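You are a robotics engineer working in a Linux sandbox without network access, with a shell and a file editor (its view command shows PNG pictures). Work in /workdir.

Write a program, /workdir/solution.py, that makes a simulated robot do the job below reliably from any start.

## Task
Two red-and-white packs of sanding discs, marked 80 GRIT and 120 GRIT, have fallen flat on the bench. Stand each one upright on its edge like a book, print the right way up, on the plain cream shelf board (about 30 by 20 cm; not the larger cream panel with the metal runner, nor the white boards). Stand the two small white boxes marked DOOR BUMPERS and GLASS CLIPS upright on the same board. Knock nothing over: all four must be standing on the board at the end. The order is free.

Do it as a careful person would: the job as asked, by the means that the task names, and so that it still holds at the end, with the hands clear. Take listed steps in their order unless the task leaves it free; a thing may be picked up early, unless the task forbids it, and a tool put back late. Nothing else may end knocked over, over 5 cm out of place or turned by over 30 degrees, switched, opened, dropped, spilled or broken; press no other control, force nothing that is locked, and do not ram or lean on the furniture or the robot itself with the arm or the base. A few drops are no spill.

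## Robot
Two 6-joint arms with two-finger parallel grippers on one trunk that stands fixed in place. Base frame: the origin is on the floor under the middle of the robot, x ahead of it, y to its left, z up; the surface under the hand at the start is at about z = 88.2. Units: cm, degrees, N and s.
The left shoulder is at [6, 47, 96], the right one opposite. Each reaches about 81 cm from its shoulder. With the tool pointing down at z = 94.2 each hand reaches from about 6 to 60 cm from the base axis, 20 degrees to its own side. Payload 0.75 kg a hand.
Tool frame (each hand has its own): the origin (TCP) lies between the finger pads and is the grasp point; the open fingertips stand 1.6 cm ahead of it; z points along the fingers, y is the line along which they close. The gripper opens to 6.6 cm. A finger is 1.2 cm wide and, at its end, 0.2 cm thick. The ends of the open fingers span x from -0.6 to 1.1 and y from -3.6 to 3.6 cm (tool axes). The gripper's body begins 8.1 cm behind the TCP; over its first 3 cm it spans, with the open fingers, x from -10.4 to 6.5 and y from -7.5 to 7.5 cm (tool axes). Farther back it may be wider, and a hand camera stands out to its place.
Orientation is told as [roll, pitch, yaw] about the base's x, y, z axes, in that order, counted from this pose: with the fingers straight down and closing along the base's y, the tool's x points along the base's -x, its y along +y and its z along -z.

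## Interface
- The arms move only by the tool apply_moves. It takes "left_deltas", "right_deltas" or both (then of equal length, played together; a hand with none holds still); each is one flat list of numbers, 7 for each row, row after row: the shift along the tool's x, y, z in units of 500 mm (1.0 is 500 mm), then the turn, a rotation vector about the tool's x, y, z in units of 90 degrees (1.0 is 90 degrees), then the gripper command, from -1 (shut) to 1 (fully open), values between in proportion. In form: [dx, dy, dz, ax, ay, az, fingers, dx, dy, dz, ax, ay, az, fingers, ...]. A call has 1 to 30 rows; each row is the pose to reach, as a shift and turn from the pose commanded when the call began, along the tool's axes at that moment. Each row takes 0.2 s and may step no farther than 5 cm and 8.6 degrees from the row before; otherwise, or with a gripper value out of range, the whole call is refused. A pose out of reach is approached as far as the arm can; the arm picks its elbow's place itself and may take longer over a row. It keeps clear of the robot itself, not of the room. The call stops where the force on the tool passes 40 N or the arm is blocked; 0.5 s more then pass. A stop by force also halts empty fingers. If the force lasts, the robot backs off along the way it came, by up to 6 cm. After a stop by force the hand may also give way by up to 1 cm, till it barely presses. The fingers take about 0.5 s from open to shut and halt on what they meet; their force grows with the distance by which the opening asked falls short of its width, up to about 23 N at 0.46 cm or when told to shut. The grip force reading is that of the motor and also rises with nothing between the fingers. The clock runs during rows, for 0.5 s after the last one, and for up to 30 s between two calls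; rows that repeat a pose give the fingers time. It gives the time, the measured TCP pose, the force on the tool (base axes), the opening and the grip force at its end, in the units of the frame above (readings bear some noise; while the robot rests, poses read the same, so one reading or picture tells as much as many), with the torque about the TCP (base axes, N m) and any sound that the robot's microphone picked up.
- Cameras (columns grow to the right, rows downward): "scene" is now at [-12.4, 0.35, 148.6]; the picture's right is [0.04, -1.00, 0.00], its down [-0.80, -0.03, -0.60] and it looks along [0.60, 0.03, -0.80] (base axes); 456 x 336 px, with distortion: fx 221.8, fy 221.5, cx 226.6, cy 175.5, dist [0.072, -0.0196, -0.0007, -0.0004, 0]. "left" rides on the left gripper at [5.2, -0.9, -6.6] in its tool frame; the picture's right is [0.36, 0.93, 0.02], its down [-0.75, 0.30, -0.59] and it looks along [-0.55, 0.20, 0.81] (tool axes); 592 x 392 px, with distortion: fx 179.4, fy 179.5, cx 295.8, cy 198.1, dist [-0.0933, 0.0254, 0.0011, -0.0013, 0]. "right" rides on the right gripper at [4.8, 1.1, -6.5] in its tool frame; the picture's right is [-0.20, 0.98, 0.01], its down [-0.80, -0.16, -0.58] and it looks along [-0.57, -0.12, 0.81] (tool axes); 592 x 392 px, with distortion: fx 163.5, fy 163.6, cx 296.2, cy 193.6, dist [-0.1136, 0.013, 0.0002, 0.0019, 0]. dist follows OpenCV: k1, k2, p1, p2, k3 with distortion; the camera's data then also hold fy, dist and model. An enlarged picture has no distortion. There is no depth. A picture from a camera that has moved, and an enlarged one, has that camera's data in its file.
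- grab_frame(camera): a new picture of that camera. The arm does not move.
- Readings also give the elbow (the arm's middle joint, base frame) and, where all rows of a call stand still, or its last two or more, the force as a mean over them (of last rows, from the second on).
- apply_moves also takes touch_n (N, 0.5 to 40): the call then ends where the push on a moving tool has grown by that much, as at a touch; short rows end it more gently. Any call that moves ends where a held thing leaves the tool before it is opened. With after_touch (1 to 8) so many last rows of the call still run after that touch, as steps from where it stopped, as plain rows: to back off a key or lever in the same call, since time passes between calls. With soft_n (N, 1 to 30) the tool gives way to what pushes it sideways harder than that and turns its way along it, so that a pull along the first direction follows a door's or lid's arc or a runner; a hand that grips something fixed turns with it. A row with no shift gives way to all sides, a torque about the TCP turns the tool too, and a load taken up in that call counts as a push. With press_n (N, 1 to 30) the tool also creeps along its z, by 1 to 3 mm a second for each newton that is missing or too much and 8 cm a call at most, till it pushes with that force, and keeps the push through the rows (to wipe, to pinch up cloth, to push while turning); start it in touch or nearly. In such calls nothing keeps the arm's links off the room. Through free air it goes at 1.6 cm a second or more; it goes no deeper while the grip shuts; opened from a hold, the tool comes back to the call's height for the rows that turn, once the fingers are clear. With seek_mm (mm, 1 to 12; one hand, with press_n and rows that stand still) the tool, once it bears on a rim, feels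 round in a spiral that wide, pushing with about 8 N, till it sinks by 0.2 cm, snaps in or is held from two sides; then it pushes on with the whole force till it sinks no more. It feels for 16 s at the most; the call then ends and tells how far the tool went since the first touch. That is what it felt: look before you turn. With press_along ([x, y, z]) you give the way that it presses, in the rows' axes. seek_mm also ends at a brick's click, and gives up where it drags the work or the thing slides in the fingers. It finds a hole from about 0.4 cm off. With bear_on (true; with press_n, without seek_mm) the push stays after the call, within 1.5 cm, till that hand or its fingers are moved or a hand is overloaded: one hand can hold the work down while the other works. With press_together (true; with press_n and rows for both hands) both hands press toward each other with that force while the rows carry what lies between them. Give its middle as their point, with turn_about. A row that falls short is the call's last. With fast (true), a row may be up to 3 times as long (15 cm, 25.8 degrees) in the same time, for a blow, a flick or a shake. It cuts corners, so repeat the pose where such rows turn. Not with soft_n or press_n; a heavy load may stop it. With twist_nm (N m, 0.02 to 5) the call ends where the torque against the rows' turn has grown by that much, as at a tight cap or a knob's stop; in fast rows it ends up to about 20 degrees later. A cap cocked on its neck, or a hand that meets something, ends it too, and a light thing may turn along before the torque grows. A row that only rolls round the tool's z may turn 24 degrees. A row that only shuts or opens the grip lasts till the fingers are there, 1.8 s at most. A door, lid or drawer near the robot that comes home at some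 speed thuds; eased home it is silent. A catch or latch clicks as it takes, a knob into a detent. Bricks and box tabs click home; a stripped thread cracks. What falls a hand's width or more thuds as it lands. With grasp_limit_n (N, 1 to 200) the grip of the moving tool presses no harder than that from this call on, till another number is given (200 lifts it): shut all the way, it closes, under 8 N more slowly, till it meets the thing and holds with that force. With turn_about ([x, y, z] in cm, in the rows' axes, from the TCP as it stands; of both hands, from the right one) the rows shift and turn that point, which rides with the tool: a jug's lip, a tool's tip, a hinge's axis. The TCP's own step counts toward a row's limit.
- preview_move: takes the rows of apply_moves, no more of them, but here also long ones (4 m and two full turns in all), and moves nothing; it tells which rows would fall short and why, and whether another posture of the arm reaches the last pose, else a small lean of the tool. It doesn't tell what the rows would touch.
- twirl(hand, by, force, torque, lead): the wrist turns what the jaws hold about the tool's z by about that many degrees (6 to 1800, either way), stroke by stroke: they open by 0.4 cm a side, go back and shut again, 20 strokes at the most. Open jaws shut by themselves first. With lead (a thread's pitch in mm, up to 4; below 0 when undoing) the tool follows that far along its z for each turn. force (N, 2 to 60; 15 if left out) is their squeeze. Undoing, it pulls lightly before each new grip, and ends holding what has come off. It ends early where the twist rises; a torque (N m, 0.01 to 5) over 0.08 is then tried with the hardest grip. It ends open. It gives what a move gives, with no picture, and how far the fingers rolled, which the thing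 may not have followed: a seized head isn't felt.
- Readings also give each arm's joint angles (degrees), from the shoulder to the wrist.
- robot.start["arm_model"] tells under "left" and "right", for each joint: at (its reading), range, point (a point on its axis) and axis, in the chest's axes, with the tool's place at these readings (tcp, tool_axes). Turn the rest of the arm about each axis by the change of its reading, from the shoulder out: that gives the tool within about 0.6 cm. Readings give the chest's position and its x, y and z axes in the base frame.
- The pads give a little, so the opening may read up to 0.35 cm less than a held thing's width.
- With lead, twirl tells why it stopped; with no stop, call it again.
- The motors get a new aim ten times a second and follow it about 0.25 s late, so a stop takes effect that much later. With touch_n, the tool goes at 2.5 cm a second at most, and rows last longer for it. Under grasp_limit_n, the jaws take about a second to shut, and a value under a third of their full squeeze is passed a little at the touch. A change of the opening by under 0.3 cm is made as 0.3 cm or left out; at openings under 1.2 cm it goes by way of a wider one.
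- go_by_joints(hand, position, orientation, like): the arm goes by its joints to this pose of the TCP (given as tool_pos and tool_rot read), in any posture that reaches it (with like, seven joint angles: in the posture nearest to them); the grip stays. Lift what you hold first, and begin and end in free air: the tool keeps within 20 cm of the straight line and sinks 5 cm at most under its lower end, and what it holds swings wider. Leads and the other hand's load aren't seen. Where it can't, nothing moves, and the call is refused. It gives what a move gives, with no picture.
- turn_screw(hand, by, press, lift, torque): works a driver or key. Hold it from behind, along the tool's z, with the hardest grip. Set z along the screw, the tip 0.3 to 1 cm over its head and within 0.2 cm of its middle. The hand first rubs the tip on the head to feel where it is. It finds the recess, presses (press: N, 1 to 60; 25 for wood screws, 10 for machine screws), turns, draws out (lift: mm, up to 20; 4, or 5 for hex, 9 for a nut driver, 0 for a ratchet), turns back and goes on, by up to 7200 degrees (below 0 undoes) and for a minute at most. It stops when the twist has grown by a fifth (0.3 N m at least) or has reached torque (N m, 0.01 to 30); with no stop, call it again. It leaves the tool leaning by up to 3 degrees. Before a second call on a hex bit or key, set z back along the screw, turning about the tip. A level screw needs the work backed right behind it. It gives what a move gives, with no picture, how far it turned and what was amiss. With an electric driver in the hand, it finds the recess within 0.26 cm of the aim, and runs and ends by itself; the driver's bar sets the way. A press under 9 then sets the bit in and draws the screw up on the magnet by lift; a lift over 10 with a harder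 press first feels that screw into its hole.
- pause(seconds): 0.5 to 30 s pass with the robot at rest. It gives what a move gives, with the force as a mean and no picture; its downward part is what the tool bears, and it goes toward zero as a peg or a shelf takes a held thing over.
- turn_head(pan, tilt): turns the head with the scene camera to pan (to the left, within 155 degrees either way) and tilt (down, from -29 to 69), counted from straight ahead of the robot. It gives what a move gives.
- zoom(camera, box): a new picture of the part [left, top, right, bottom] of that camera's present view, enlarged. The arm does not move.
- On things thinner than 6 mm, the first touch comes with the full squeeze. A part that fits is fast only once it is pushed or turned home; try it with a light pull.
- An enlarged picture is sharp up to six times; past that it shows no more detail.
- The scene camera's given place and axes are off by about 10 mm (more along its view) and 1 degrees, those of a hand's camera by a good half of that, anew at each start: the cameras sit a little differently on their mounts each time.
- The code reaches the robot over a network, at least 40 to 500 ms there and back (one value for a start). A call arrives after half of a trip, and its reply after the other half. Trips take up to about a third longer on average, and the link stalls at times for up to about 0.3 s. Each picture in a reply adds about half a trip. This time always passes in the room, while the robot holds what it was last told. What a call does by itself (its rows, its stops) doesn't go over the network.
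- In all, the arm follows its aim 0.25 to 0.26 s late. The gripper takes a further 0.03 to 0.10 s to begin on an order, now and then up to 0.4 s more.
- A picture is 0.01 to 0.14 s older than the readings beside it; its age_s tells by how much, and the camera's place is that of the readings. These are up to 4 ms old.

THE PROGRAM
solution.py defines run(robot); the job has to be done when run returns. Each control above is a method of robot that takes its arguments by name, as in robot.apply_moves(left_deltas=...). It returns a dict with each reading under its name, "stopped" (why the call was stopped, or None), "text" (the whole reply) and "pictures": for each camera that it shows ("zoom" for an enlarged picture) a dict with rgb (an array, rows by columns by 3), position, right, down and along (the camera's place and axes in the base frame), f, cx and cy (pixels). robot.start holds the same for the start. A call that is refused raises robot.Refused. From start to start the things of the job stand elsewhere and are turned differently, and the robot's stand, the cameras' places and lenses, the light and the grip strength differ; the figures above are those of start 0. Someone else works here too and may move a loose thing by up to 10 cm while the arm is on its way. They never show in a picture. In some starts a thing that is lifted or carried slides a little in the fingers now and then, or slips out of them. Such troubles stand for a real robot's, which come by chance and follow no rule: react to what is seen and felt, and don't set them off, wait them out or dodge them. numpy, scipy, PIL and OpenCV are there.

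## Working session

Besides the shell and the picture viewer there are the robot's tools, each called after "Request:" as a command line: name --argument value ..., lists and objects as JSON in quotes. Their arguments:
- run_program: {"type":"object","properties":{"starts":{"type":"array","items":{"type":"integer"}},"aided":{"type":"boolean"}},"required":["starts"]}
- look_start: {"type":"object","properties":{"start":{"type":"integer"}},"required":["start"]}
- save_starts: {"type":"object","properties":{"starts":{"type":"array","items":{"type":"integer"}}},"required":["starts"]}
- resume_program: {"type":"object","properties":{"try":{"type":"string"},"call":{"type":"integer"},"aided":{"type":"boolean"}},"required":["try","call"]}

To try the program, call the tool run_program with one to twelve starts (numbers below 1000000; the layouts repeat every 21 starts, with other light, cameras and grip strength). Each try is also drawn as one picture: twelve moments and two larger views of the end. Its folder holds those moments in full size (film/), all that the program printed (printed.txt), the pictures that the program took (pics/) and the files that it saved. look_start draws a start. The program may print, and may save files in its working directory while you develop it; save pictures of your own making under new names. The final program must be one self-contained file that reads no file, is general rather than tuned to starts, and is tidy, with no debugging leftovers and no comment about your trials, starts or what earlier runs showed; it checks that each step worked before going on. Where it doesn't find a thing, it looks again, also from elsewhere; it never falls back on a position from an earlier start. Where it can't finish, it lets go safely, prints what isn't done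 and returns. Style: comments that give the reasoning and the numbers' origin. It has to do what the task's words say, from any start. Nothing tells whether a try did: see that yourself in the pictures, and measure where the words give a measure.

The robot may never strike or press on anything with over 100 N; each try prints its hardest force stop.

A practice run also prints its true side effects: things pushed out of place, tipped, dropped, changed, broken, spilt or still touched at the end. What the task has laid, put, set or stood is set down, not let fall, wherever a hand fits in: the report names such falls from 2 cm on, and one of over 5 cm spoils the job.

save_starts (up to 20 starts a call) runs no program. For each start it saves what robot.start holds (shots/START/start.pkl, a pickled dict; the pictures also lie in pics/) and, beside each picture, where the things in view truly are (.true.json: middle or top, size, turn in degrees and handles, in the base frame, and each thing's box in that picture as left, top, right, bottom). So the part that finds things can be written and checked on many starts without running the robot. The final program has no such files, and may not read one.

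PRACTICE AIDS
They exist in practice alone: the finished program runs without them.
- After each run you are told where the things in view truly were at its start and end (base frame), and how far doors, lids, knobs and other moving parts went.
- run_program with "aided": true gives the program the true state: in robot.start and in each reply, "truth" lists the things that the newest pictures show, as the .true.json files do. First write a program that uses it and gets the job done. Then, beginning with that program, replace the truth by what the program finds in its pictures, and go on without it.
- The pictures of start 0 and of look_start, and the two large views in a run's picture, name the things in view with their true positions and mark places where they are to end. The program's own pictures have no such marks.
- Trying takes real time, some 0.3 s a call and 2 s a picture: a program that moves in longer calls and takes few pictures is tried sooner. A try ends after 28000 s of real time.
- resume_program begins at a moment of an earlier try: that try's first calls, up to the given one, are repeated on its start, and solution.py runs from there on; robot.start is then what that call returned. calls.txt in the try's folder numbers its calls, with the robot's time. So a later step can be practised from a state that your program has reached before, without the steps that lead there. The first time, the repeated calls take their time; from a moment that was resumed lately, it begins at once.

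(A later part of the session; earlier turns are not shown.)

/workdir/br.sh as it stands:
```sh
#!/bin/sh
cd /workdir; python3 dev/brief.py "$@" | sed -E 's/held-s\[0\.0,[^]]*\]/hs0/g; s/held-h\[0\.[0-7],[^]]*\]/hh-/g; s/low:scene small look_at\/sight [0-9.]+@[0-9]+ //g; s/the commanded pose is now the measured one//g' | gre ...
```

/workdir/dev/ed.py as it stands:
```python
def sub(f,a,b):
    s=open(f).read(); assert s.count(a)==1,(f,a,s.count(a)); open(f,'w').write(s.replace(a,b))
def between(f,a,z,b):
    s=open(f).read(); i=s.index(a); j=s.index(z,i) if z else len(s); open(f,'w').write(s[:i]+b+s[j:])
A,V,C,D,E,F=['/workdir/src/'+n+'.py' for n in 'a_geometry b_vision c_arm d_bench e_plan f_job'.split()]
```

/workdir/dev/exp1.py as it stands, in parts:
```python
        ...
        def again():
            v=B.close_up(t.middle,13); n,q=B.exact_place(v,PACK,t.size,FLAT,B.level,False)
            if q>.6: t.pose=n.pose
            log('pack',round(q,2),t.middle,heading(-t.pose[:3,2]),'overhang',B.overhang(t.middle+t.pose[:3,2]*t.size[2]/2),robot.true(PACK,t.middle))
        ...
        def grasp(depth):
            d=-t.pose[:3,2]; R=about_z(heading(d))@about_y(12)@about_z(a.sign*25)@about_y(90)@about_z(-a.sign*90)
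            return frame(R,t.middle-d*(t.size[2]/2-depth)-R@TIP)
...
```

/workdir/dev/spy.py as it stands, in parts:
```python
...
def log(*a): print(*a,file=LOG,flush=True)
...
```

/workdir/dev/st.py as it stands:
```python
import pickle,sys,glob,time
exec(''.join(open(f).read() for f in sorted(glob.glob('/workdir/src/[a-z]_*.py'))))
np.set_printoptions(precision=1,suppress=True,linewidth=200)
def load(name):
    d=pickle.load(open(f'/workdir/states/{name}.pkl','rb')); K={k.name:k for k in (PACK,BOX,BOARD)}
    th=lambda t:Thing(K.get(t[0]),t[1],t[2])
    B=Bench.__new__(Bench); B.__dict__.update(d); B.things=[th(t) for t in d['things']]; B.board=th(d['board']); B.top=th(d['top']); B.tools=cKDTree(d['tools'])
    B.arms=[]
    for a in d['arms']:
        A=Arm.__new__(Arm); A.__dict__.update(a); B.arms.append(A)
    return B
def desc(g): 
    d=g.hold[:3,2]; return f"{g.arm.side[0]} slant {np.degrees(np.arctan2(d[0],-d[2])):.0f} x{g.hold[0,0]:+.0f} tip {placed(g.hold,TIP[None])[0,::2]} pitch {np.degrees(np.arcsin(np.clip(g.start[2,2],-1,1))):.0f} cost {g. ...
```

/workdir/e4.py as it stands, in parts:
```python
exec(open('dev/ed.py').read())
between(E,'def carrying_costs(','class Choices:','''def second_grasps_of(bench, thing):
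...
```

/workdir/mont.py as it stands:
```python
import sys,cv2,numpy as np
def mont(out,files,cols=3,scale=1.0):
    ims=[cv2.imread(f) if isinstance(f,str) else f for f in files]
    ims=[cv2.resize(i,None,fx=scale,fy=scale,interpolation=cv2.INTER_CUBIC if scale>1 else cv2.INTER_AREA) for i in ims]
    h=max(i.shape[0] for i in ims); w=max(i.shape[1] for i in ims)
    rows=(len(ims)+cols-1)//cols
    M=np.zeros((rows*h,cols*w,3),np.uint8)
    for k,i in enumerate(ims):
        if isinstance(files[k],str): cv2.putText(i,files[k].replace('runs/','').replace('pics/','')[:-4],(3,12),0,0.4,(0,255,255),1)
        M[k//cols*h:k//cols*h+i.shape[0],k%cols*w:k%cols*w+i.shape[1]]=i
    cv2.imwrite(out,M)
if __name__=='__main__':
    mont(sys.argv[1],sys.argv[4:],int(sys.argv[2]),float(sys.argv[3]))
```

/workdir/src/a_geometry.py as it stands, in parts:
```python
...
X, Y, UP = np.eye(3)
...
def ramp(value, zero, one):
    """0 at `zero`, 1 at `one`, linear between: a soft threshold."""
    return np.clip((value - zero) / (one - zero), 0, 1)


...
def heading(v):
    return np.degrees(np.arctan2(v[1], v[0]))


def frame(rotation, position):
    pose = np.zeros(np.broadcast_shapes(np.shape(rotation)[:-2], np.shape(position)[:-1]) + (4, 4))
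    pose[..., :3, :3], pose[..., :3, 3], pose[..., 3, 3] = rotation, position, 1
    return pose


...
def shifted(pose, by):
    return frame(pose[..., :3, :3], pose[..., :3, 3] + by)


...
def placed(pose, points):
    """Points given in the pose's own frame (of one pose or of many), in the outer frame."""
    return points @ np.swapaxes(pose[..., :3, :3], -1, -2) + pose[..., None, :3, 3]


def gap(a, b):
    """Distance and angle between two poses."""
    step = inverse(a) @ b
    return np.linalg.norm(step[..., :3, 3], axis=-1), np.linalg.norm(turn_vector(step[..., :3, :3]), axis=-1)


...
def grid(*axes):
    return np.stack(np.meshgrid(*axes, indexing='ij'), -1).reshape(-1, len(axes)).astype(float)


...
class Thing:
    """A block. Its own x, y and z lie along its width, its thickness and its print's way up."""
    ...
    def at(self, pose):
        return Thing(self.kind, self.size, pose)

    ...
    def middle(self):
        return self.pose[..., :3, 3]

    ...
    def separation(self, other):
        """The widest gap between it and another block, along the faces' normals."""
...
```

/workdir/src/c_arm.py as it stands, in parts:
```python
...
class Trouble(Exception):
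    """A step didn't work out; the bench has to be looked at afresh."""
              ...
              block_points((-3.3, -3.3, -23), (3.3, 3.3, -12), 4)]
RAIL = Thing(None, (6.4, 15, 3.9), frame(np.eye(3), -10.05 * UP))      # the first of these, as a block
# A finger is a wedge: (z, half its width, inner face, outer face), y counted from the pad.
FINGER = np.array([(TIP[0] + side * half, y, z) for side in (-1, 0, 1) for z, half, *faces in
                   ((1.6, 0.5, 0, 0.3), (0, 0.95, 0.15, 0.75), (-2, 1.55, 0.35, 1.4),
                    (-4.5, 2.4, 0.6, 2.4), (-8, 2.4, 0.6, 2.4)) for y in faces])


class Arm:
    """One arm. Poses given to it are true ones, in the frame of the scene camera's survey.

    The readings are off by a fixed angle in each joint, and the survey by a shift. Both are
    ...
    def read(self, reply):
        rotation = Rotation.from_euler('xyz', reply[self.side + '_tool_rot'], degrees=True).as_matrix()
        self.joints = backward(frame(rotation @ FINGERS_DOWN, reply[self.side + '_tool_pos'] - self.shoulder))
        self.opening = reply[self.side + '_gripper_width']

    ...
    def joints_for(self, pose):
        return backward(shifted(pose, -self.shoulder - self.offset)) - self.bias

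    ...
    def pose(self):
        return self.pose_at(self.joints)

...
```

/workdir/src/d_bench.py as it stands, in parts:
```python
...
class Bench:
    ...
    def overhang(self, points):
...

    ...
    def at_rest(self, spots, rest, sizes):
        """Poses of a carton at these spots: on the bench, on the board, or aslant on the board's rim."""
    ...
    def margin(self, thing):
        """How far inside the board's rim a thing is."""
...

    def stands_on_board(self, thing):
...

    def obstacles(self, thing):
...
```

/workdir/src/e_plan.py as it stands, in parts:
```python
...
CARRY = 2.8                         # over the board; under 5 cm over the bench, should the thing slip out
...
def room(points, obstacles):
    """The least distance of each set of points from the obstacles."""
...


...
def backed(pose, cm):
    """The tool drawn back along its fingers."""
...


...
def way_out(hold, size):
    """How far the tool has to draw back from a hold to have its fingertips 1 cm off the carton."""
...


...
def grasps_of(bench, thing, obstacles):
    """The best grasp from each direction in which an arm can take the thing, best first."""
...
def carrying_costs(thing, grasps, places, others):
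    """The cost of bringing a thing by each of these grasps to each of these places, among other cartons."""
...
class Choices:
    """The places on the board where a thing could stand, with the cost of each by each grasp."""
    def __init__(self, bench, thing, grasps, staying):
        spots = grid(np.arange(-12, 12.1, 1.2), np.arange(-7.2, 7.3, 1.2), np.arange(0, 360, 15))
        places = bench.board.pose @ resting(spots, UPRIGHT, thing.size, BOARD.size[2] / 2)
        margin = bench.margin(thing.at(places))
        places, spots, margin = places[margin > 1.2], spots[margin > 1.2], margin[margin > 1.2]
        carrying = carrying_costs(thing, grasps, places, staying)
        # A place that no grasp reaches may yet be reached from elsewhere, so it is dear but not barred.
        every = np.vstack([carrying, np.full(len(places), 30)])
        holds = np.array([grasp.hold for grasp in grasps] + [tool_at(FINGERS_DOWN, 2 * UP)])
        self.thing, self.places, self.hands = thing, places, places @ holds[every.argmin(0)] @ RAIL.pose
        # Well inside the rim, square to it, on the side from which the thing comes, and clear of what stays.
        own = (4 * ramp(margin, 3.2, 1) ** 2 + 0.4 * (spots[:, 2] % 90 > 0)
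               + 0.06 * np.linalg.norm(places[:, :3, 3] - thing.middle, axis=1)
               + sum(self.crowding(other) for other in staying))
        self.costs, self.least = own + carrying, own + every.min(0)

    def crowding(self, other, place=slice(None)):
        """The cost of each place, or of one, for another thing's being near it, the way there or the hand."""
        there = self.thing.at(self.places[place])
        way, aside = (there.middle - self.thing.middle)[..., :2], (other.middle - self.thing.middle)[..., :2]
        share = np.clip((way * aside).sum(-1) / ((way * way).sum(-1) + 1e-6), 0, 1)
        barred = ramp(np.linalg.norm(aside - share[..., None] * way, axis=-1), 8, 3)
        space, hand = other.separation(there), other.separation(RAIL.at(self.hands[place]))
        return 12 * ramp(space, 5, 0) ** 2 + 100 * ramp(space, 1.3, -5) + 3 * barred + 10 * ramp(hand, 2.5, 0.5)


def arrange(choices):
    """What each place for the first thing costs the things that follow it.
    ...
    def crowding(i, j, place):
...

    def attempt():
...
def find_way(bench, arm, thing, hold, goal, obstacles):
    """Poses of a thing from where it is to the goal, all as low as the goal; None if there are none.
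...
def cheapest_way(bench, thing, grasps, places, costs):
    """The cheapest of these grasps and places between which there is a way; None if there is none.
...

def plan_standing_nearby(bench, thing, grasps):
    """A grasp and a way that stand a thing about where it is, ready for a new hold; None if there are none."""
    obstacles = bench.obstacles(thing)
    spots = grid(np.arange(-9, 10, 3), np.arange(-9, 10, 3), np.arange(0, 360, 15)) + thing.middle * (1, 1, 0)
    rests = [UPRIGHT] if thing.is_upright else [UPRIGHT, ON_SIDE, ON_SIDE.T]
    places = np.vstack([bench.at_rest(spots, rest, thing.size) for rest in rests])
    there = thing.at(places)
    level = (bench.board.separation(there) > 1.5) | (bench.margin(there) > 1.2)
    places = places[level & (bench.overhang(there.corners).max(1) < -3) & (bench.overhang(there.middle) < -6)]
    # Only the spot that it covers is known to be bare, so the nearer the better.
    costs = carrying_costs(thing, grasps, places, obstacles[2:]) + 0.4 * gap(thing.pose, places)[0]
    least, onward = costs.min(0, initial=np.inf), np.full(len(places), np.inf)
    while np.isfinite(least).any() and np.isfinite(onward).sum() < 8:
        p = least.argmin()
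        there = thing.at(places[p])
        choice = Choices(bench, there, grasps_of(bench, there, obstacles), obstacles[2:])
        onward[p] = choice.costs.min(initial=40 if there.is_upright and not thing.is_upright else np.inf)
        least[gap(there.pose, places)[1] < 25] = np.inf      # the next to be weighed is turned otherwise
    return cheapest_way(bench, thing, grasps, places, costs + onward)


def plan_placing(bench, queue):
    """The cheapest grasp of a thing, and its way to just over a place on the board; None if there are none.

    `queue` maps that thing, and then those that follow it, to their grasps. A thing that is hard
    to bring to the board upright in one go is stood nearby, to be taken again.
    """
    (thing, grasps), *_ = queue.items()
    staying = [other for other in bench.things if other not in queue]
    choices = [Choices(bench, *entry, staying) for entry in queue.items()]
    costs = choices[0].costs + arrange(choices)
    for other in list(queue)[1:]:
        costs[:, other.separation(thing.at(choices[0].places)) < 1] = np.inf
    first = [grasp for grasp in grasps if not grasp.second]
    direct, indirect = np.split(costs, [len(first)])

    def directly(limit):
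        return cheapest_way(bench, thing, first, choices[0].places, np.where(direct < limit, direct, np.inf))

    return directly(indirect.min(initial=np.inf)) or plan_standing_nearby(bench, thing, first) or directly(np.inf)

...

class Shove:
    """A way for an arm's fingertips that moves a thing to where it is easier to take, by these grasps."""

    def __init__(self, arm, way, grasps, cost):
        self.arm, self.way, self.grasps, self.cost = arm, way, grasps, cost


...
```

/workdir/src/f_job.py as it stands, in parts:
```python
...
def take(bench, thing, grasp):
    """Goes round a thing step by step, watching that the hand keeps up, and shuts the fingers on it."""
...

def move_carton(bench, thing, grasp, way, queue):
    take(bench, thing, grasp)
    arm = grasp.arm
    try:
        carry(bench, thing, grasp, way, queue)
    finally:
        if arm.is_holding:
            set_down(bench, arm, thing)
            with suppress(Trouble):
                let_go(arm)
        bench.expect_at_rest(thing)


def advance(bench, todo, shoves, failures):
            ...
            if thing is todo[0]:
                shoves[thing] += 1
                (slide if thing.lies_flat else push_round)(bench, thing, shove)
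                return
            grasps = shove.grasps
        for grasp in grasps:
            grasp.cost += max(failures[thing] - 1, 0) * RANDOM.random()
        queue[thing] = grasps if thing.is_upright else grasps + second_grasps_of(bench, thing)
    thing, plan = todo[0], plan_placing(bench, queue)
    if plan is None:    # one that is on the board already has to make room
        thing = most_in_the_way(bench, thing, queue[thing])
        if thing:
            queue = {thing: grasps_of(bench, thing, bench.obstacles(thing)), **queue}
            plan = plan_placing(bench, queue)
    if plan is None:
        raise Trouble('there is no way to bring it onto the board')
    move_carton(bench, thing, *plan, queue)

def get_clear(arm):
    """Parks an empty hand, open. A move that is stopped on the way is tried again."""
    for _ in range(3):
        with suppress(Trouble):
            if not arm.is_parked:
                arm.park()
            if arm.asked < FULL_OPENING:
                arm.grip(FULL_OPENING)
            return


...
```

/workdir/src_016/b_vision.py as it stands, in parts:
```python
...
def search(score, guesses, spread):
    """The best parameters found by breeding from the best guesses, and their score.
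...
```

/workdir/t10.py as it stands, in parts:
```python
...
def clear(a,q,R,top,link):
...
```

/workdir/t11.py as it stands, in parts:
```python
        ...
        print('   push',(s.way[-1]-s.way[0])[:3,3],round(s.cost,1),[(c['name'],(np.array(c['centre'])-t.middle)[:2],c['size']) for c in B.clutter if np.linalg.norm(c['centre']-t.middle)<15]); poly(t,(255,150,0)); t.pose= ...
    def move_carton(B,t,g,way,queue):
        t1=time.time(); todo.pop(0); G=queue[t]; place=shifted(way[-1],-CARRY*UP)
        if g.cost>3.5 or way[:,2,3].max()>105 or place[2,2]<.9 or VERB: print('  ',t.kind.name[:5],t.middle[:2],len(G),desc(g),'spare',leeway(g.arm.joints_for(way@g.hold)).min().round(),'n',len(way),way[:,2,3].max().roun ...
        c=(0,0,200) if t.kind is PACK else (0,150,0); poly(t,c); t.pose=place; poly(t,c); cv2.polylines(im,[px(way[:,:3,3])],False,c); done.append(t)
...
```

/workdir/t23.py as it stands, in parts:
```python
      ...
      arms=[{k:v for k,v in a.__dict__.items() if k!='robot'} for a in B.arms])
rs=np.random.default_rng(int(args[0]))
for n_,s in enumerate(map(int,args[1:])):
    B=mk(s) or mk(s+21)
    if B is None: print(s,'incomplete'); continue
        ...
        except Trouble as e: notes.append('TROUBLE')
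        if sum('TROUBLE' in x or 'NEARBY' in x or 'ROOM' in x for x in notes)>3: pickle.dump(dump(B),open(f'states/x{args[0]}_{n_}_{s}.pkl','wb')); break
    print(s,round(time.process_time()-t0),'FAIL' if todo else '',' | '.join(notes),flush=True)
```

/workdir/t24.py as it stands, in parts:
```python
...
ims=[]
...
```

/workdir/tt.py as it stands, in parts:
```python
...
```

```bash
cd /workdir && ls -t states | head -4; python3 t24.py $(ls -t states | head -3 | sed 's/.pkl//') | cut -c1-200; cat > t25.py <<'EOF'
exec(open('dev/st.py').read())
B=load(sys.argv[1]); t=min((t for t in B.things if not B.stands_on_board(t)),key=lambda t:-t.middle[0]); obs=B.obstacles(t)
G=grasps_of(B,t,obs); C=Choices(B,t,G,obs[2:]); print(np.isfinite(C.costs).sum())
for k in np.argsort(C.costs,axis=None)[:min(6,np.isfinite(C.costs).sum())]:
    g,p=np.unravel_index(k,C.costs.shape); gr=G[g]; place=C.places[p]
    leaving = backed(place @ gr.hold, np.linspace(0, way_out(gr.hold, t.size), 4))
    print(desc(gr),place[:2,3],round(heading(place[:3,0])),C.costs[g,p].round(1),np.array([room(placed(leaving, gr.arm.hand), [o]).min() for o in obs]),find_way(B,gr.arm,t,gr.hold,shifted(place,CARRY*UP),obs) is not None,gr.arm.joints_for(gr.entry).round(),gr.arm.joints_for(place@gr.hold).round())
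EOF
for n in $(ls -t states | head -3 | sed 's/.pkl//'); do python3 t25.py $n | tr -s ' '; done
```

```text
x3_6_15.pkl
x3_4_15.pkl
x3_15_15.pkl
x3_10_15.pkl
x3_6_15 [54.   5.9 88.2] [34.3 30.7 87.3] [(array([-0.3,  1.1,  0.3]), array([ 0. ,  0.3,  0.2, -0.1,  1.8,  1.9])), (array([-0.6,  0.2,  0.3]), array([ 1.1, -0.1, -0. , -0.1,  3.1, -2.8]))]
   [38.7 31.1 88.7] [0. 1. 0.] 25 ['l slant 0 x-1 tip [0. 5.] pitch 19 cost 3.6', 'l slant 0 x+1 tip [0. 5.] pitch 19 cost 3.6'] 11.2 {'left': 25, 'right': 0}
   [ 47.9 -22.8  94.1] [-0. -0.  1.] 47 ['r slant 28 x+1 tip [0.  1.8] pitch 90 cost 0.5', 'r slant 28 x-1 tip [0.  1.8] pitch 90 cost 0.6'] 21.9 {'left': 4, 'right': 43}
x3_4_15 [54.   5.9 88.2] [34.3 30.7 87.3] [(array([ 0.2,  0.7, -0.3]), array([ 1. , -0.1, -0. ,  0.8, -1.4,  3.2])), (array([ 0.1,  1.4, -0.4]), array([-0.2,  0.1,  0.2, -0.6,  0.9, -0. ]))]
   [43.2 30.2 94.1] [0. 0. 1.] 52 ['l slant 0 x-1 tip [0.  1.8] pitch 90 cost 0.0', 'l slant 0 x+1 tip [0.  1.8] pitch 90 cost 0.0'] 99.0 {'left': 52, 'right': 0}
x3_15_15 [54.   5.9 88.2] [34.3 30.7 87.3] [(array([-0.8, -1. , -0. ]), array([-0.5, -0.2, -0. , -0.1, -0.6,  2.5])), (array([0.6, 0.4, 0. ]), array([-0.3, -0.4, -0.1, -2.1, -1.5,  1.1]))]
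   [43.9 33.4 93.9] [1. 0. 0.] 50 ['l slant -21 x-1 tip [0.  1.8] pitch 0 cost 0.2', 'l slant -14 x-1 tip [1.2 1.8] pitch 0 cost 0.4'] 18.6 {'left': 50, 'right': 0}
111
l slant 91 x+0 tip [-4.9 3.6] pitch 90 cost 14.7 [53.7 9.5] 5 21.9 [ 4.6 4.7 10.9 1.9 3.7] False [ -66. 58. 49. 131. 26. -136.] [ -62. 35. 91. 105. 71. -131.]
l slant 84 x-0 tip [-4.9 1.8] pitch 90 cost 14.9 [53.7 9.5] 5 22.1 [ 4. 4.4 10.6 1.9 3.6] False [ -66. 58. 48. 115. 21. -121.] [ -62. 34. 91. 99. 66. -128.]
l slant 91 x+0 tip [-4.9 3.6] pitch 90 cost 14.7 [52.5 9.4] 5 22.3 [ 4.6 5.4 10.9 2.1 4.8] False [ -66. 58. 49. 131. 26. -136.] [ -64. 34. 92. 104. 72. -131.]
l slant 84 x-0 tip [-4.9 1.8] pitch 90 cost 14.9 [52.5 9.4] 5 22.5 [ 4. 5.3 10.6 2. 4.8] False [ -66. 58. 48. 115. 21. -121.] [ -63. 34. 92. 98. 67. -128.]
l slant 98 x+0 tip [-4.9 4.4] pitch 90 cost 15.5 [53.7 9.5] 5 22.6 [ 4. 3.9 10.3 1.8 3.6] False [ -66. 61. 48. 141. 32. -145.] [ -62. 37. 91. 111. 76. -135.]
l slant 98 x+0 tip [-4.9 4.4] pitch 90 cost 15.5 [52.5 9.4] 5 23.0 [ 4. 4.8 10.4 2. 4.7] False [ -66. 61. 48. 141. 32. -145.] [ -63. 37. 93. 110. 77. -135.]
0
1
l slant -14 x+1 tip [3.7 2.8] pitch 0 cost 3.4 [54.1 18. ] -175 18.6 [11.3 9.5 0.3 13.8 2.7] True [-51. 26. 100. 66. 99. 47.] [-35. 29. 61. 9. 81. -44.]
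```

View /workdir/v/a.png

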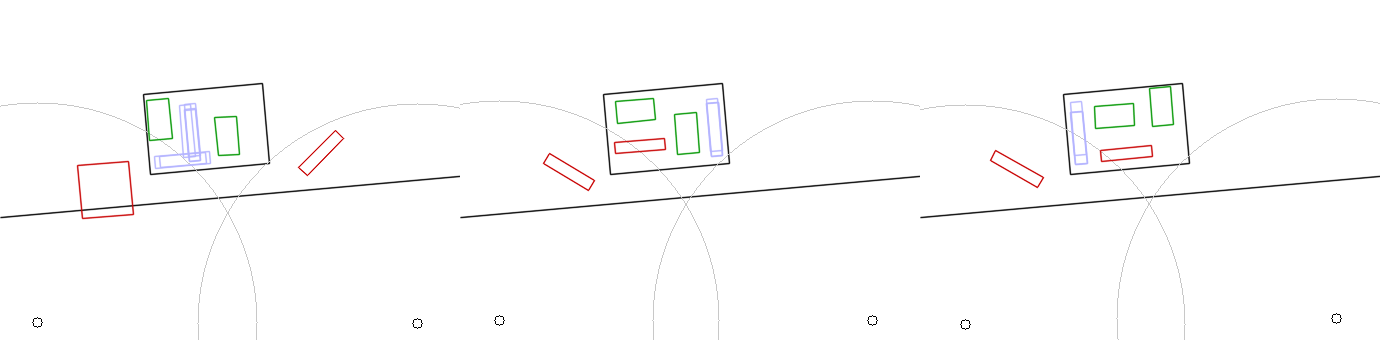

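```bash
cd /workdir && cat > dev/placeerr.py <<'EOF'
import re,sys,glob,numpy as np
E=[]
for f in sys.argv[1:]:
    L=open(f+'/log.txt').read().split('\n')
    for i,l in enumerate(L):
        if '> set_down' in l:
            d=[]
            for m in L[i+1:]:
                if '> ' in m and ('take' in m or 'slide' in m or 'push' in m): break
                r=re.search(r'scene (pack|small)\s+look_at/follow support (\S+) \[(.*?)\]',m)
                if r: d.append(np.linalg.norm([float(x) for x in r[3].split()]) if float(r[2])>.65 else 9)
            if d: E.append((max(d),f[5:],l[:6]))
e=np.array([x[0] for x in E]); print(len(e),np.percentile(e,[50,75,90,95]).round(2)); print([(round(float(a),1),b,c) for a,b,c in sorted(E)[::-1][:10]])
EOF
python3 dev/placeerr.py runs/01[3456]_*
cat > e5.py <<'EOF'
exec(open('dev/ed.py').read())
between(E,'def plan_standing_nearby(','class Shove:','''def plan_standing_nearby(bench, thing, grasps):
    """A grasp and a way that stand a thing about where it is, ready for a new hold; None if there are none.

    It is stood upright, or else on its side if it can be turned upright from there.
    """
    obstacles = bench.obstacles(thing)
    spots = grid(np.arange(-9, 10, 3), np.arange(-9, 10, 3), np.arange(0, 360, 15)) + thing.middle * (1, 1, 0)
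    rests = [UPRIGHT] if thing.is_upright else [UPRIGHT, ON_SIDE, ON_SIDE.T]
    there = thing.at(np.vstack([bench.at_rest(spots, rest, thing.size) for rest in rests]))
    level = (bench.board.separation(there) > 1.5) | (bench.margin(there) > 1.2)
    places = there.pose[level & (bench.overhang(there.corners).max(1) < -3) & (bench.overhang(there.middle) < -6)]
    # Only the spot that it covers is known to be bare, so the nearer the better.
    cm, degrees = gap(thing.pose, places)
    costs = carrying_costs(thing, grasps, places, obstacles[2:]) + np.where(degrees > 25, 0.4 * cm, np.inf)
    least, onward = costs.min(0, initial=np.inf), np.full(len(places), np.inf)
    while np.isfinite(least).any() and np.isfinite(onward).sum() < 8:
        p = least.argmin()
        there = thing.at(places[p])
        cost = Choices(bench, there, grasps_of(bench, there, obstacles), obstacles[2:]).costs.min(initial=30)
        if cost < 16 or (there.is_upright and not thing.is_upright):
            onward[p] = cost
        least[gap(there.pose, places)[1] < 25] = np.inf      # the next to be weighed is turned otherwise
    return cheapest_way(bench, thing, grasps, places, costs + onward)


def plan_placing(bench, queue):
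    """The cheapest grasp of a thing, and its way to just over a place on the board; None if there are none.

    `queue` maps that thing, and then those that follow it, to their grasps. A thing that is hard
    to bring to the board upright in one go is stood nearby, to be taken again.
    """
    (thing, grasps), *later = queue.items()
    staying = [other for other in bench.things if other not in queue]
    choices = [Choices(bench, *entry, staying) for entry in queue.items()]
    places, costs = choices[0].places, choices[0].costs + arrange(choices)
    for other, _ in later:
        costs[:, other.separation(thing.at(places)) < 1] = np.inf
    first = [grasp for grasp in grasps if not grasp.second]
    direct, indirect = np.split(costs, [len(first)])
    if thing.is_upright:
        return cheapest_way(bench, thing, first, places, direct)
    easy = np.where(direct < indirect.min(initial=np.inf), direct, np.inf)
    return (cheapest_way(bench, thing, first, places, easy) or plan_standing_nearby(bench, thing, first)
            or cheapest_way(bench, thing, first, places, direct))


def plan_move(bench, queue):
    """The queue, headed by the carton to be moved next; that carton's grasp and its way.

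    If the first in the queue finds no place, one that stands on the board already makes room for it.
    """
    (thing, grasps), *_ = queue.items()
    plan = plan_placing(bench, queue)
    if plan:
        return queue, *plan
    standing = [other for other in bench.things if bench.stands_on_board(other)]
    without = {gone: Choices(bench, thing, grasps, [other for other in standing if other is not gone])
               .costs.min(initial=np.inf) for gone in standing}
    for other in sorted((other for other in standing if without[other] < np.inf), key=without.get):
        longer = {other: grasps_of(bench, other, bench.obstacles(other)), **queue}
        plan = plan_placing(bench, longer)
        if plan and abs(other.at(plan[1][-1]).corners - other.corners)[:, :2].max() > 1.5:
            return longer, *plan
    plan = thing.is_upright and plan_standing_nearby(bench, thing, grasps)
    if not plan:
        raise Trouble('there is no way to bring it onto the board')
    return queue, *plan


''')
between(F,'    thing, plan = todo[0], plan_placing(bench, queue)','def get_clear','''    move_carton(bench, *plan_move(bench, queue))


''')
sub(F,'''def move_carton(bench, thing, grasp, way, queue):
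    take(bench, thing, grasp)
    arm = grasp.arm
''','''def move_carton(bench, queue, grasp, way):
    thing, arm = next(iter(queue)), grasp.arm
    take(bench, thing, grasp)
''')
for f in ('t23.py','t11.py'):
    s=open(f).read()
    s=s.replace('def move_carton(B,t,g,way,queue):\n','def move_carton(B,queue,g,way):\n        t=next(iter(queue))\n').replace('for x in notes)>3','for x in notes)>4').replace('place=shifted(way[-1],-CARRY*UP)','place=shifted(way[-1],-CARRY*UP); place=shifted(place,((B.shelf if B.margin(t.at(place))>0 else B.level)-t.at(place).bottom)*UP)')
    open(f,'w').write(s)
EOF
python3 e5.py; (OMP_NUM_THREADS=1 timeout 560 python3 t23.py 3 15 15 15 15 15 15 15 15 15 15 15 15 15 15 15 15 > v/s1.txt 2>&1 &) ; OMP_NUM_THREADS=1 timeout 565 python3 t23.py 4 15 15 15 15 15 15 15 15 15 15 15 15 15 15 15 15 15 15 15 15 15 15 15 15 > v/s2.txt 2>&1; cat v/s1.txt v/s2.txt | grep -E 'NEAR|ROOM|FAIL|HIGH|rror' | sed -E 's/ sp[0-9]+//g; s/ \| slide//g' | cut -c1-260; wc -l v/s?.txt
```

```text
150 [0.26 0.4  0.61 0.85]
[(9.0, '014_start49', '[574] '), (9.0, '014_start49', '[535] '), (9.0, '014_start42', '[241] '), (4.5, '016_start78', '[91] >'), (1.9, '016_start78', '[331] '), (1.2, '016_start78', '[364] '), (1.1, '013_start50', '[54] >'), (0.9, '013_start44', '[34] >'), (0.8, '014_start52', '[136] '), (0.8, '014_start55', '[40] >')]
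15 29  sr c2.5 n21 g9.0 m3.8 | sl c3.7 n13 g4.7 m2.5 | pl c8.0 n38 g3.2 m1.5 | pl c1.0 n35 g8.9 m-17.1 NEARBY | sr c4.3 n6 g9.0 m1.4 ROOM | pl c5.0 n16 g2.2 m2.7 ROOM | pl c0.4 n14 g1.7 m1.2
15 55 FAIL sr c2.4 n21 g9.0 m2.7 | sl c2.8 n19 g5.0 m2.6 | pl c5.6 n34 g3.4 m1.3 | pl c1.6 n21 g6.5 m-16.8 NEARBY | sl c11.0 n20 g3.8 m2.8 ROOM | pl c4.8 n5 g3.5 m1.4 ROOM | pl c5.4 n6 g3.5 m1.3 ROOM | pr c14.0 n10 g3.5 m1.3 ROOM
15 58 FAIL sr c2.5 n21 g9.0 m3.9 | push | sl c1.2 n15 g9.0 m1.5 | pl c6.7 n39 HIGH g2.9 m1.2 | pl c1.6 n21 g6.1 m-16.7 NEARBY | pl c4.6 n19 g3.8 m2.2 ROOM | sl c10.5 n6 g2.8 m1.5 ROOM | sr c3.3 n6 g9.0 m1.5 ROOM | pl c10.4 n3 g4.4 m3.4 ROOM
15 34  sr c2.4 n21 g9.0 m2.7 | sl c2.4 n19 g4.8 m2.8 | pl c7.1 n39 g1.1 m1.4 | pr c8.5 n43 HIGH g2.5 m1.6
15 82  sr c2.4 n21 g9.0 m2.8 | sl c1.3 n19 g4.7 m2.8 | pl c8.4 n35 g3.2 m1.3 | pl c1.2 n50 g4.4 m-14.1 NEARBY | pl c5.7 n10 g3.2 m1.4 ROOM | pl c4.7 n12 g3.4 m1.6
15 24 FAIL sr c2.5 n18 g9.0 m2.7 | sl c2.6 n18 g9.0 m6.1 | TROUBLE | TROUBLE | TROUBLE | TROUBLE | TROUBLE
15 30  sr c2.4 n17 g9.0 m1.5 | push | sl c1.5 n18 g4.6 m6.1 | pl c5.4 n34 g4.0 m1.4 | pl c1.8 n27 g9.0 m-19.9 NEARBY | pl c0.9 n7 g9.0 m-21.1 NEARBY | pl c2.3 n42 g2.3 m1.5
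  16 v/s1.txt
  24 v/s2.txt
  40 total
```

```bash
cd /workdir && cat > t26.py <<'EOF'
s=open('t23.py').read()
s=s.replace("rs=np.random.default_rng(int(args[0]))","""rs=np.random.default_rng(int(args[0])); IMS=[]
src=open('src/e_plan.py').read(); src=src[src.index('def arrange('):src.index('def find_way(')].replace('    _, picks = min(attempt() for _ in range(40))','    R=sorted(attempt() for _ in range(40)); picks=R[0][1]; show(choices,picks,R,crowding)')
exec(src)
_ci=Choices.__init__
def ci(s,b,t,g,st): _ci(s,b,t,g,st); s.grasps=g
Choices.__init__=ci
def show(choices,picks,R,crowding):
    im=np.full((300,330,3),255,np.uint8); px=lambda p:np.int32(np.c_[180-4*p[:,1],300-4*p[:,0]])
    def poly(t,c): cv2.polylines(im,[cv2.convexHull(px(t.corners))],True,c,1,cv2.LINE_AA)
    poly(B.board,(0,0,0)); poly(B.top,(0,0,0))
    for t in B.things: poly(t,(120,120,120))
    cv2.putText(im,' '.join(f'{R[i][0]:.0f}' for i in (0,1,2,4,8,20)),(3,15),0,.45,(0,0,0))
    for i,(c,p) in enumerate(zip(choices,picks)):
        col=[(0,0,220),(0,150,0),(220,0,0),(200,0,200)][i]; poly(c.thing.at(c.places[p]),col); cv2.polylines(im,[px(np.array([c.thing.middle,c.places[p][:3,3]]))],False,col)
        g=c.grasps[c.costs[:,p].argmin()] if c.grasps else None; d=g.hold[:3,2] if g else X
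        cv2.putText(im,f"{g and g.arm.side[0]}{'2' if g and g.second else ''} sl{np.degrees(np.arctan2(d[0],-d[2])):.0f} g{g.cost if g else 0:.1f} own{c.least[p]:.1f} cr{sum(crowding(i,j,picks[j])[p] for j in range(i)):.1f}",(3,220+18*i),0,.45,col)
    IMS.append(im)
""")
s=s.replace("    print(s,round(","    if 'n2' in notes[0]: KEEP+=(IMS+[IMS[-1]*0]*4)[:4]\n    IMS.clear()\n    if len(KEEP)>=16: break\n    print(s,round(").replace("for n_,s in","KEEP=[]\nfor n_,s in")
exec(s)
from mont import mont; mont('v/a.png',KEEP,4)
EOF
timeout 570 python3 t26.py 4 15 15 15 15 15 15 15 15 15 15 15 15 15 15 15 15 | grep 'sr c... sp.. n2' | sed -E 's/ sp[0-9]+//g; s/ \| slide//g' | cut -c1-200
```

```text
15 39  sr c2.4 n21 g9.0 m2.7 | sl c2.4 n19 g4.8 m2.8 | pl c7.1 n39 g1.1 m1.4 | pr c8.5 n43 HIGH g2.5 m1.6
15 21  sr c2.6 n22 g9.0 m3.5 | sl c1.0 n19 g6.5 m2.7 | pr c4.3 n38 g3.4 m1.2 | pl c2.6 n54 g1.7 m1.4
15 94  sr c2.4 n21 g9.0 m2.8 | sl c1.3 n19 g4.7 m2.8 | pl c8.4 n35 g3.2 m1.3 | pl c1.2 n50 g4.4 m-14.1 NEARBY | pl c5.7 n10 g3.2 m1.4 ROOM | pl c4.7 n12 g3.4 m1.6
```

View /workdir/v/a.png

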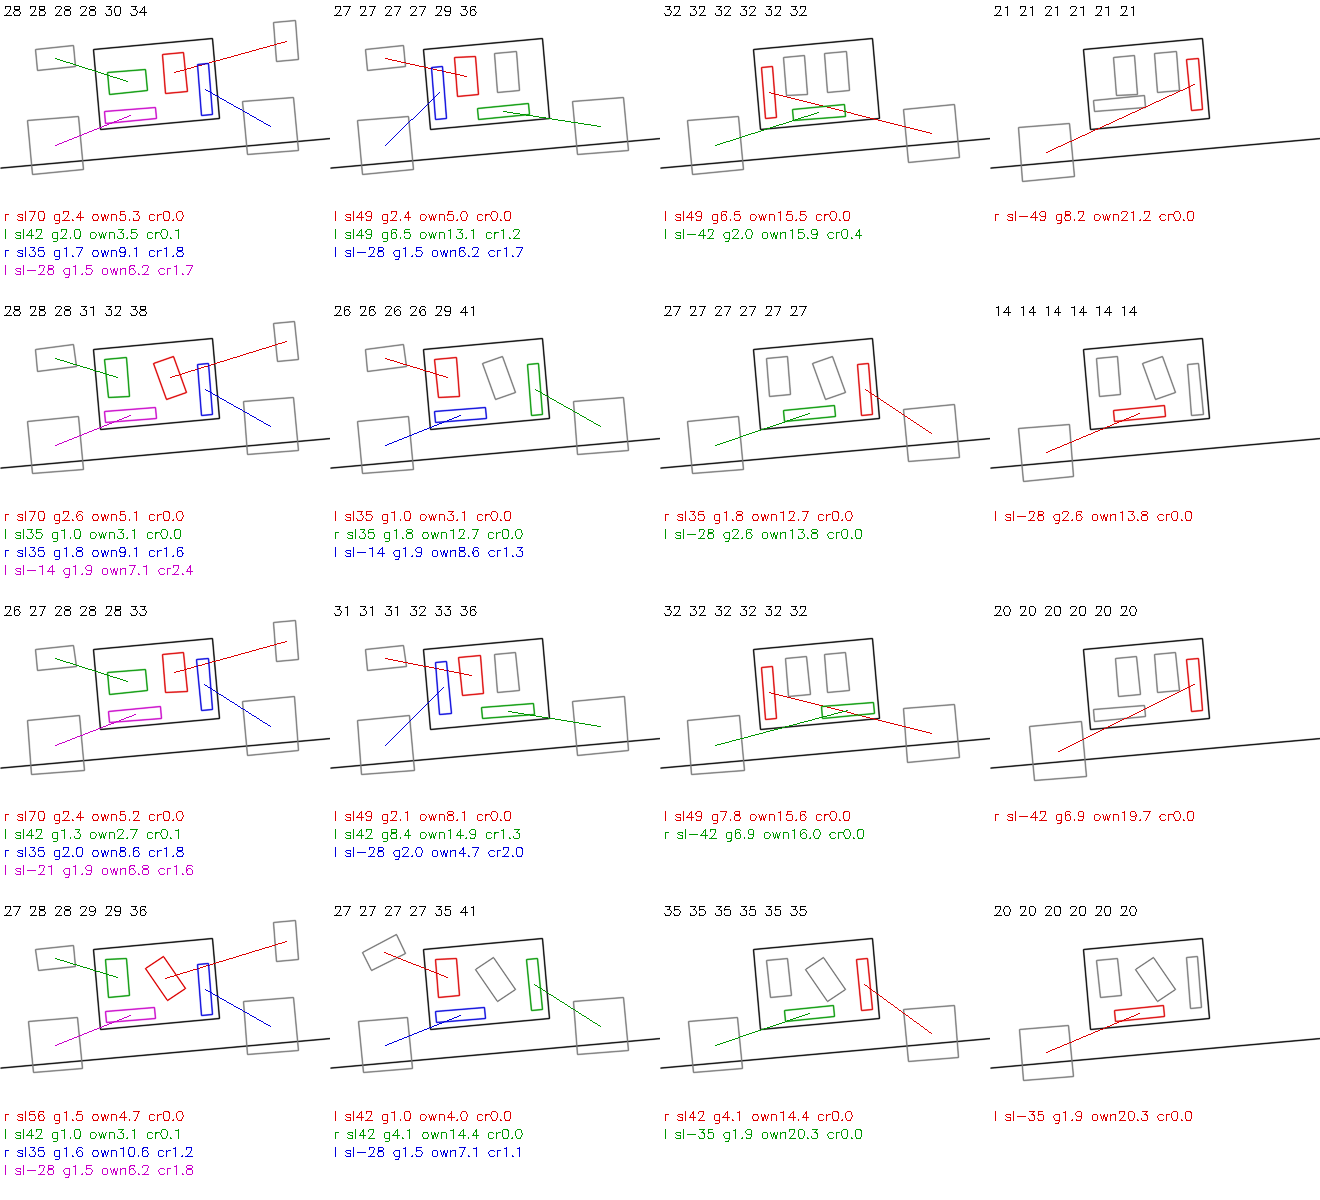

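```bash
cd /workdir && cat > e6.py <<'EOF'
exec(open('dev/ed.py').read())
sub(C,'''RAIL = Thing(None, (6.4, 15, 3.9), frame(np.eye(3), -10.05 * UP))      # the first of these, as a block
''','')
sub(C,'''for y in faces])

''','''for y in faces])
# For quick estimates: the open fingers' ends, their roots and the rail as three blocks.
HAND_BLOCKS = [Thing(None, size, frame(np.eye(3), z * UP))
               for size, z in (((3, 9.2, 3.6), -0.2), ((4.8, 11.4, 4), -6), ((6.4, 15, 4), -10))]

''')
sub(E,'self.thing, self.places, self.hands = thing, places, places @ holds[every.argmin(0)] @ RAIL.pose','self.thing, self.places, self.tools = thing, places, places @ holds[every.argmin(0)]')
sub(E,'''        space, hand = other.separation(there), other.separation(RAIL.at(self.hands[place]))
        return 12 * ramp(space, 5, 0) ** 2 + 100 * ramp(space, 1.3, -5) + 3 * barred + 10 * ramp(hand, 2.5, 0.5)
''','''        space = other.separation(there)
        hand = np.min([other.separation(block.at(self.tools[place] @ block.pose)) for block in HAND_BLOCKS], axis=0)
        return 12 * ramp(space, 5, 0) ** 2 + 100 * ramp(space, 1.3, -5) + 3 * barred + 12 * ramp(hand, 2.6, 0.2) ** 2
''')
EOF
python3 e6.py; (OMP_NUM_THREADS=1 timeout 560 python3 t23.py 3 15 15 15 15 15 15 15 15 15 15 15 15 15 15 15 15 15 15 15 15 15 15 15 15 > v/s1.txt 2>&1 &) ; OMP_NUM_THREADS=1 timeout 565 python3 t23.py 4 15 15 15 15 15 15 15 15 15 15 15 15 15 15 15 15 15 15 15 15 15 15 15 15 > v/s2.txt 2>&1; cat v/s1.txt v/s2.txt | grep -E 'NEAR|ROOM|FAIL|HIGH|rror' | sed -E 's/ sp[0-9]+//g; s/ \| slide//g' | cut -c1-260; wc -l v/s?.txt; head -6 v/s1.txt
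```

```text
15 55  sr c2.0 n17 g9.0 m1.5 | sl c5.0 n17 g4.2 m3.6 | pl c5.4 n44 g4.5 m1.2 | pl c1.6 n40 g6.1 m-17.3 NEARBY | pl c0.6 n3 g4.5 m1.6 ROOM | pl c0.9 n21 g3.9 m1.4
  24 v/s1.txt
  24 v/s2.txt
  48 total
15 30  sr c2.4 sp15 n17 g9.0 m1.5 | sr c4.0 sp11 n4 g9.0 m1.5 | sl c3.2 sp10 n17 g4.9 m2.5 | slide | pl c3.7 sp5 n28 g3.8 m2.6 | slide | pl c1.9 sp20 n36 g3.3 m2.3
15 22  sr c2.0 sp14 n17 g9.0 m1.6 | sl c5.1 sp8 n17 g4.9 m2.5 | slide | pl c7.6 sp5 n27 g3.6 m2.6 | slide | pl c1.8 sp17 n37 g3.8 m2.4
15 21  sr c2.4 sp14 n18 g9.0 m2.5 | push | sl c3.2 sp7 n18 g3.8 m2.4 | slide | pl c5.3 sp2 n29 g3.6 m1.4 | slide | pl c1.8 sp17 n36 g4.1 m2.4
15 17  sr c2.0 sp14 n17 g9.0 m1.5 | sl c5.0 sp13 n18 g3.8 m3.7 | slide | pl c6.0 sp4 n30 g4.5 m1.4 | slide | pl c1.5 sp17 n36 g5.9 m1.6
15 22  sr c2.5 sp14 n17 g9.0 m1.4 | sl c5.1 sp10 n17 g4.7 m2.5 | slide | pl c6.8 sp2 n28 g2.9 m2.6 | slide | pl c1.9 sp14 n37 g3.3 m2.2
15 18  sr c2.0 sp13 n17 g9.0 m1.5 | sl c4.4 sp11 n18 g3.8 m3.7 | slide | pl c5.2 sp2 n31 g4.6 m1.4 | slide | pl c1.5 sp18 n37 g6.0 m1.6
```

```bash
cd /workdir && (OMP_NUM_THREADS=1 timeout 560 python3 t23.py 5 0 1 2 3 4 5 6 7 8 9 10 11 12 13 14 16 17 18 19 20 > v/s1.txt 2>&1 &) ; OMP_NUM_THREADS=1 timeout 565 python3 t23.py 6 20 19 18 17 16 14 13 12 11 10 9 8 7 6 5 4 3 2 1 0 > v/s2.txt 2>&1; sleep 5; cat v/s1.txt | sed -E 's/ \| slide//g' | cut -c1-200; cat v/s2.txt | grep -E 'NEAR|ROOM|FAIL|HIGH|rror' | sed -E 's/ sp[0-9]+//g; s/ \| slide//g' | cut -c1-260; wc -l v/s?.txt; ./br.sh runs/01*_start57 | cut -c1-500
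```

```text
0 20  sl c0.4 sp16 n14 g9.0 m1.5 | sr c0.9 sp14 n17 g3.8 m2.5 | pr c1.9 sp24 n35 g3.9 m1.4 | pl c2.3 sp14 n34 g3.4 m2.4
1 15  sl c1.2 sp13 n21 g9.0 m3.3 | sr c0.1 sp16 n13 g6.1 m2.3 | pl c1.7 sp15 n35 g5.7 m2.6 | pr c1.4 sp17 n51 g3.8 m1.2
2 17  sl c5.6 sp9 n14 g9.0 m1.7 | sr c1.9 sp13 n17 g5.0 m2.7 | pr c1.7 sp26 n35 g4.2 m1.6 | pr c2.3 sp3 n27 g4.3 m1.4
3 21  sl c0.9 sp15 n15 g9.0 m1.9 | sr c1.6 sp13 n21 g7.4 m3.0 | pl c2.1 sp2 n47 g4.4 m1.3 | pr c3.0 sp15 n38 g5.4 m1.6
4 19  sl c0.4 sp12 n28 g9.0 m1.6 | sr c0.2 sp17 n18 g5.9 m2.9 | pl c2.5 sp11 n36 g3.9 m2.5 | pr c1.4 sp16 n35 g5.6 m2.8
5 21  push | sl c1.9 sp14 n21 g9.0 m3.5 | sr c0.9 sp16 n19 g6.4 m2.0 | pl c2.1 sp18 n35 g5.4 m2.7 | pr c1.9 sp8 n30 g3.4 m1.2
6 29  sl c0.3 sp15 n19 g9.0 m1.9 | sr c0.9 sp14 n22 g5.4 m2.9 | pr c3.3 sp14 n37 g4.0 m1.2 | pl c2.0 sp14 n52 g4.7 m2.6
7 18  sl c6.0 sp9 n25 g9.0 m1.9 | sr c1.2 sp12 n11 g5.3 m1.6 | pl c1.5 sp14 n39 g5.9 m3.5 | pr c2.0 sp11 n30 g4.4 m1.2
8 32  push | sl c2.0 sp12 n19 g9.0 m1.6 | sr c0.4 sp17 n16 g5.6 m2.1 | pl c1.0 sp21 n42 g9.0 m-28.8 NEARBY | pl c0.9 sp13 n32 g3.1 m2.1 | pr c1.6 sp18 n30 g2.9 m2.2
9 33  push | sl c1.4 sp13 n16 g9.0 m2.1 | sr c0.9 sp15 n22 g4.0 m1.7 | pr c2.3 sp16 n33 g3.9 m2.7 | pl c2.7 sp14 n48 g3.8 m2.6
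10 15  sl c1.2 sp16 n18 g9.0 m2.3 | sr c0.4 sp9 n25 g9.0 m1.9 | pl c1.7 sp14 n36 g3.2 m2.6 | pl c2.4 sp5 n29 g4.1 m3.7
11 29  push | sl c4.1 sp4 n25 g9.0 m1.8 | sr c0.0 sp19 n17 g3.6 m3.9 | pr c4.1 sp18 n33 g5.1 m2.8 | pr c2.1 sp8 n25 g4.0 m2.6
12 25  sl c1.7 sp12 n20 g9.0 m2.5 | sr c0.0 sp26 n18 g5.9 m1.7 | pl c1.4 sp14 n33 g3.4 m1.6 | pr c1.6 sp18 n56 g2.9 m2.6
13 32  sl c3.0 sp13 n22 g9.0 m1.8 | sr c0.2 sp14 n24 g4.2 m3.9 | pr c4.9 sp20 n33 g9.0 m-21.1 NEARBY | pr c0.0 sp21 n14 g5.3 m2.6 | pl c1.1 sp14 n33 g3.6 m2.4
14 20  sl c0.6 sp13 n18 g9.0 m1.8 | sr c0.6 sp14 n15 g9.0 m2.0 | pr c3.1 sp7 n36 g3.4 m2.0 | pr c2.0 sp12 n36 g3.4 m2.4
16 16  sr c2.3 sp10 n16 g9.0 m1.9 | sl c1.2 sp13 n19 g4.0 m2.9 | pl c5.4 sp3 n26 g4.3 m2.4 | pl c1.4 sp17 n38 g5.6 m2.7
17 20  sl c1.7 sp13 n18 g9.0 m3.5 | sr c0.6 sp13 n16 g5.5 m2.2 | pr c1.7 sp5 n45 g3.4 m1.3 | pl c1.8 sp22 n34 g6.4 m2.7
18 32  push | sl c2.0 sp12 n14 g9.0 m1.6 | sl c1.2 sp17 n3 g9.0 m1.6 | sr c0.2 sp17 n25 g5.7 m2.9 | pl c1.6 sp17 n35 g3.2 m1.3 | pr c2.0 sp15 n36 g6.8 m2.3
19 42  sl c0.0 sp16 n24 g9.0 m1.9 | sr c0.4 sp15 n16 g9.0 m1.7 | pl c4.8 sp19 n38 g9.0 m-21.3 NEARBY | pl c0.7 sp16 n22 g4.1 m2.5 | pr c1.4 sp12 n38 g3.7 m2.5
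20 22  sl c0.4 sp17 n14 g9.0 m2.8 | sr c0.1 sp17 n14 g6.1 m1.6 | pr c1.0 sp15 n53 g3.1 m2.4 | pl c1.6 sp18 n33 g3.7 m1.4
19 51  sl c0.0 n39 g9.0 m1.7 | sr c0.2 n16 g9.0 m2.0 | pl c4.4 n38 g8.9 m-21.4 NEARBY | pl c0.7 n22 g3.7 m2.5 | pr c2.1 n38 g3.6 m2.5
11 39  push | sl c2.6 n27 g9.0 m1.8 | sr c0.0 n17 g4.6 m4.0 | pr c5.7 n28 g9.0 m-18.4 NEARBY | pr c0.0 n13 g5.5 m2.8 | pr c2.0 n28 g3.3 m2.6
8 39  push | sl c2.0 n19 g9.0 m1.5 | sr c0.2 n16 g6.0 m2.1 | pl c2.1 n17 g9.0 m-31.5 NEARBY | pl c0.6 n28 g9.0 m2.6 | pr c2.5 n49 g4.7 m2.1
  20 v/s1.txt
  20 v/s2.txt
  40 total
== 013_start57 | small:r,63,c2.4@12 hs0@29 hs0@34 | small:l,63,c2.2@52 hh-@69 hh-@74 slide@93 | pack:l,42,c7.3@111 held-s[0.9,-0.9,0.5,0.5,1.0,-0.1,0.4]@128 slide@150 | pack:l,-28,c2.6@168 real 497 cpu 28
```

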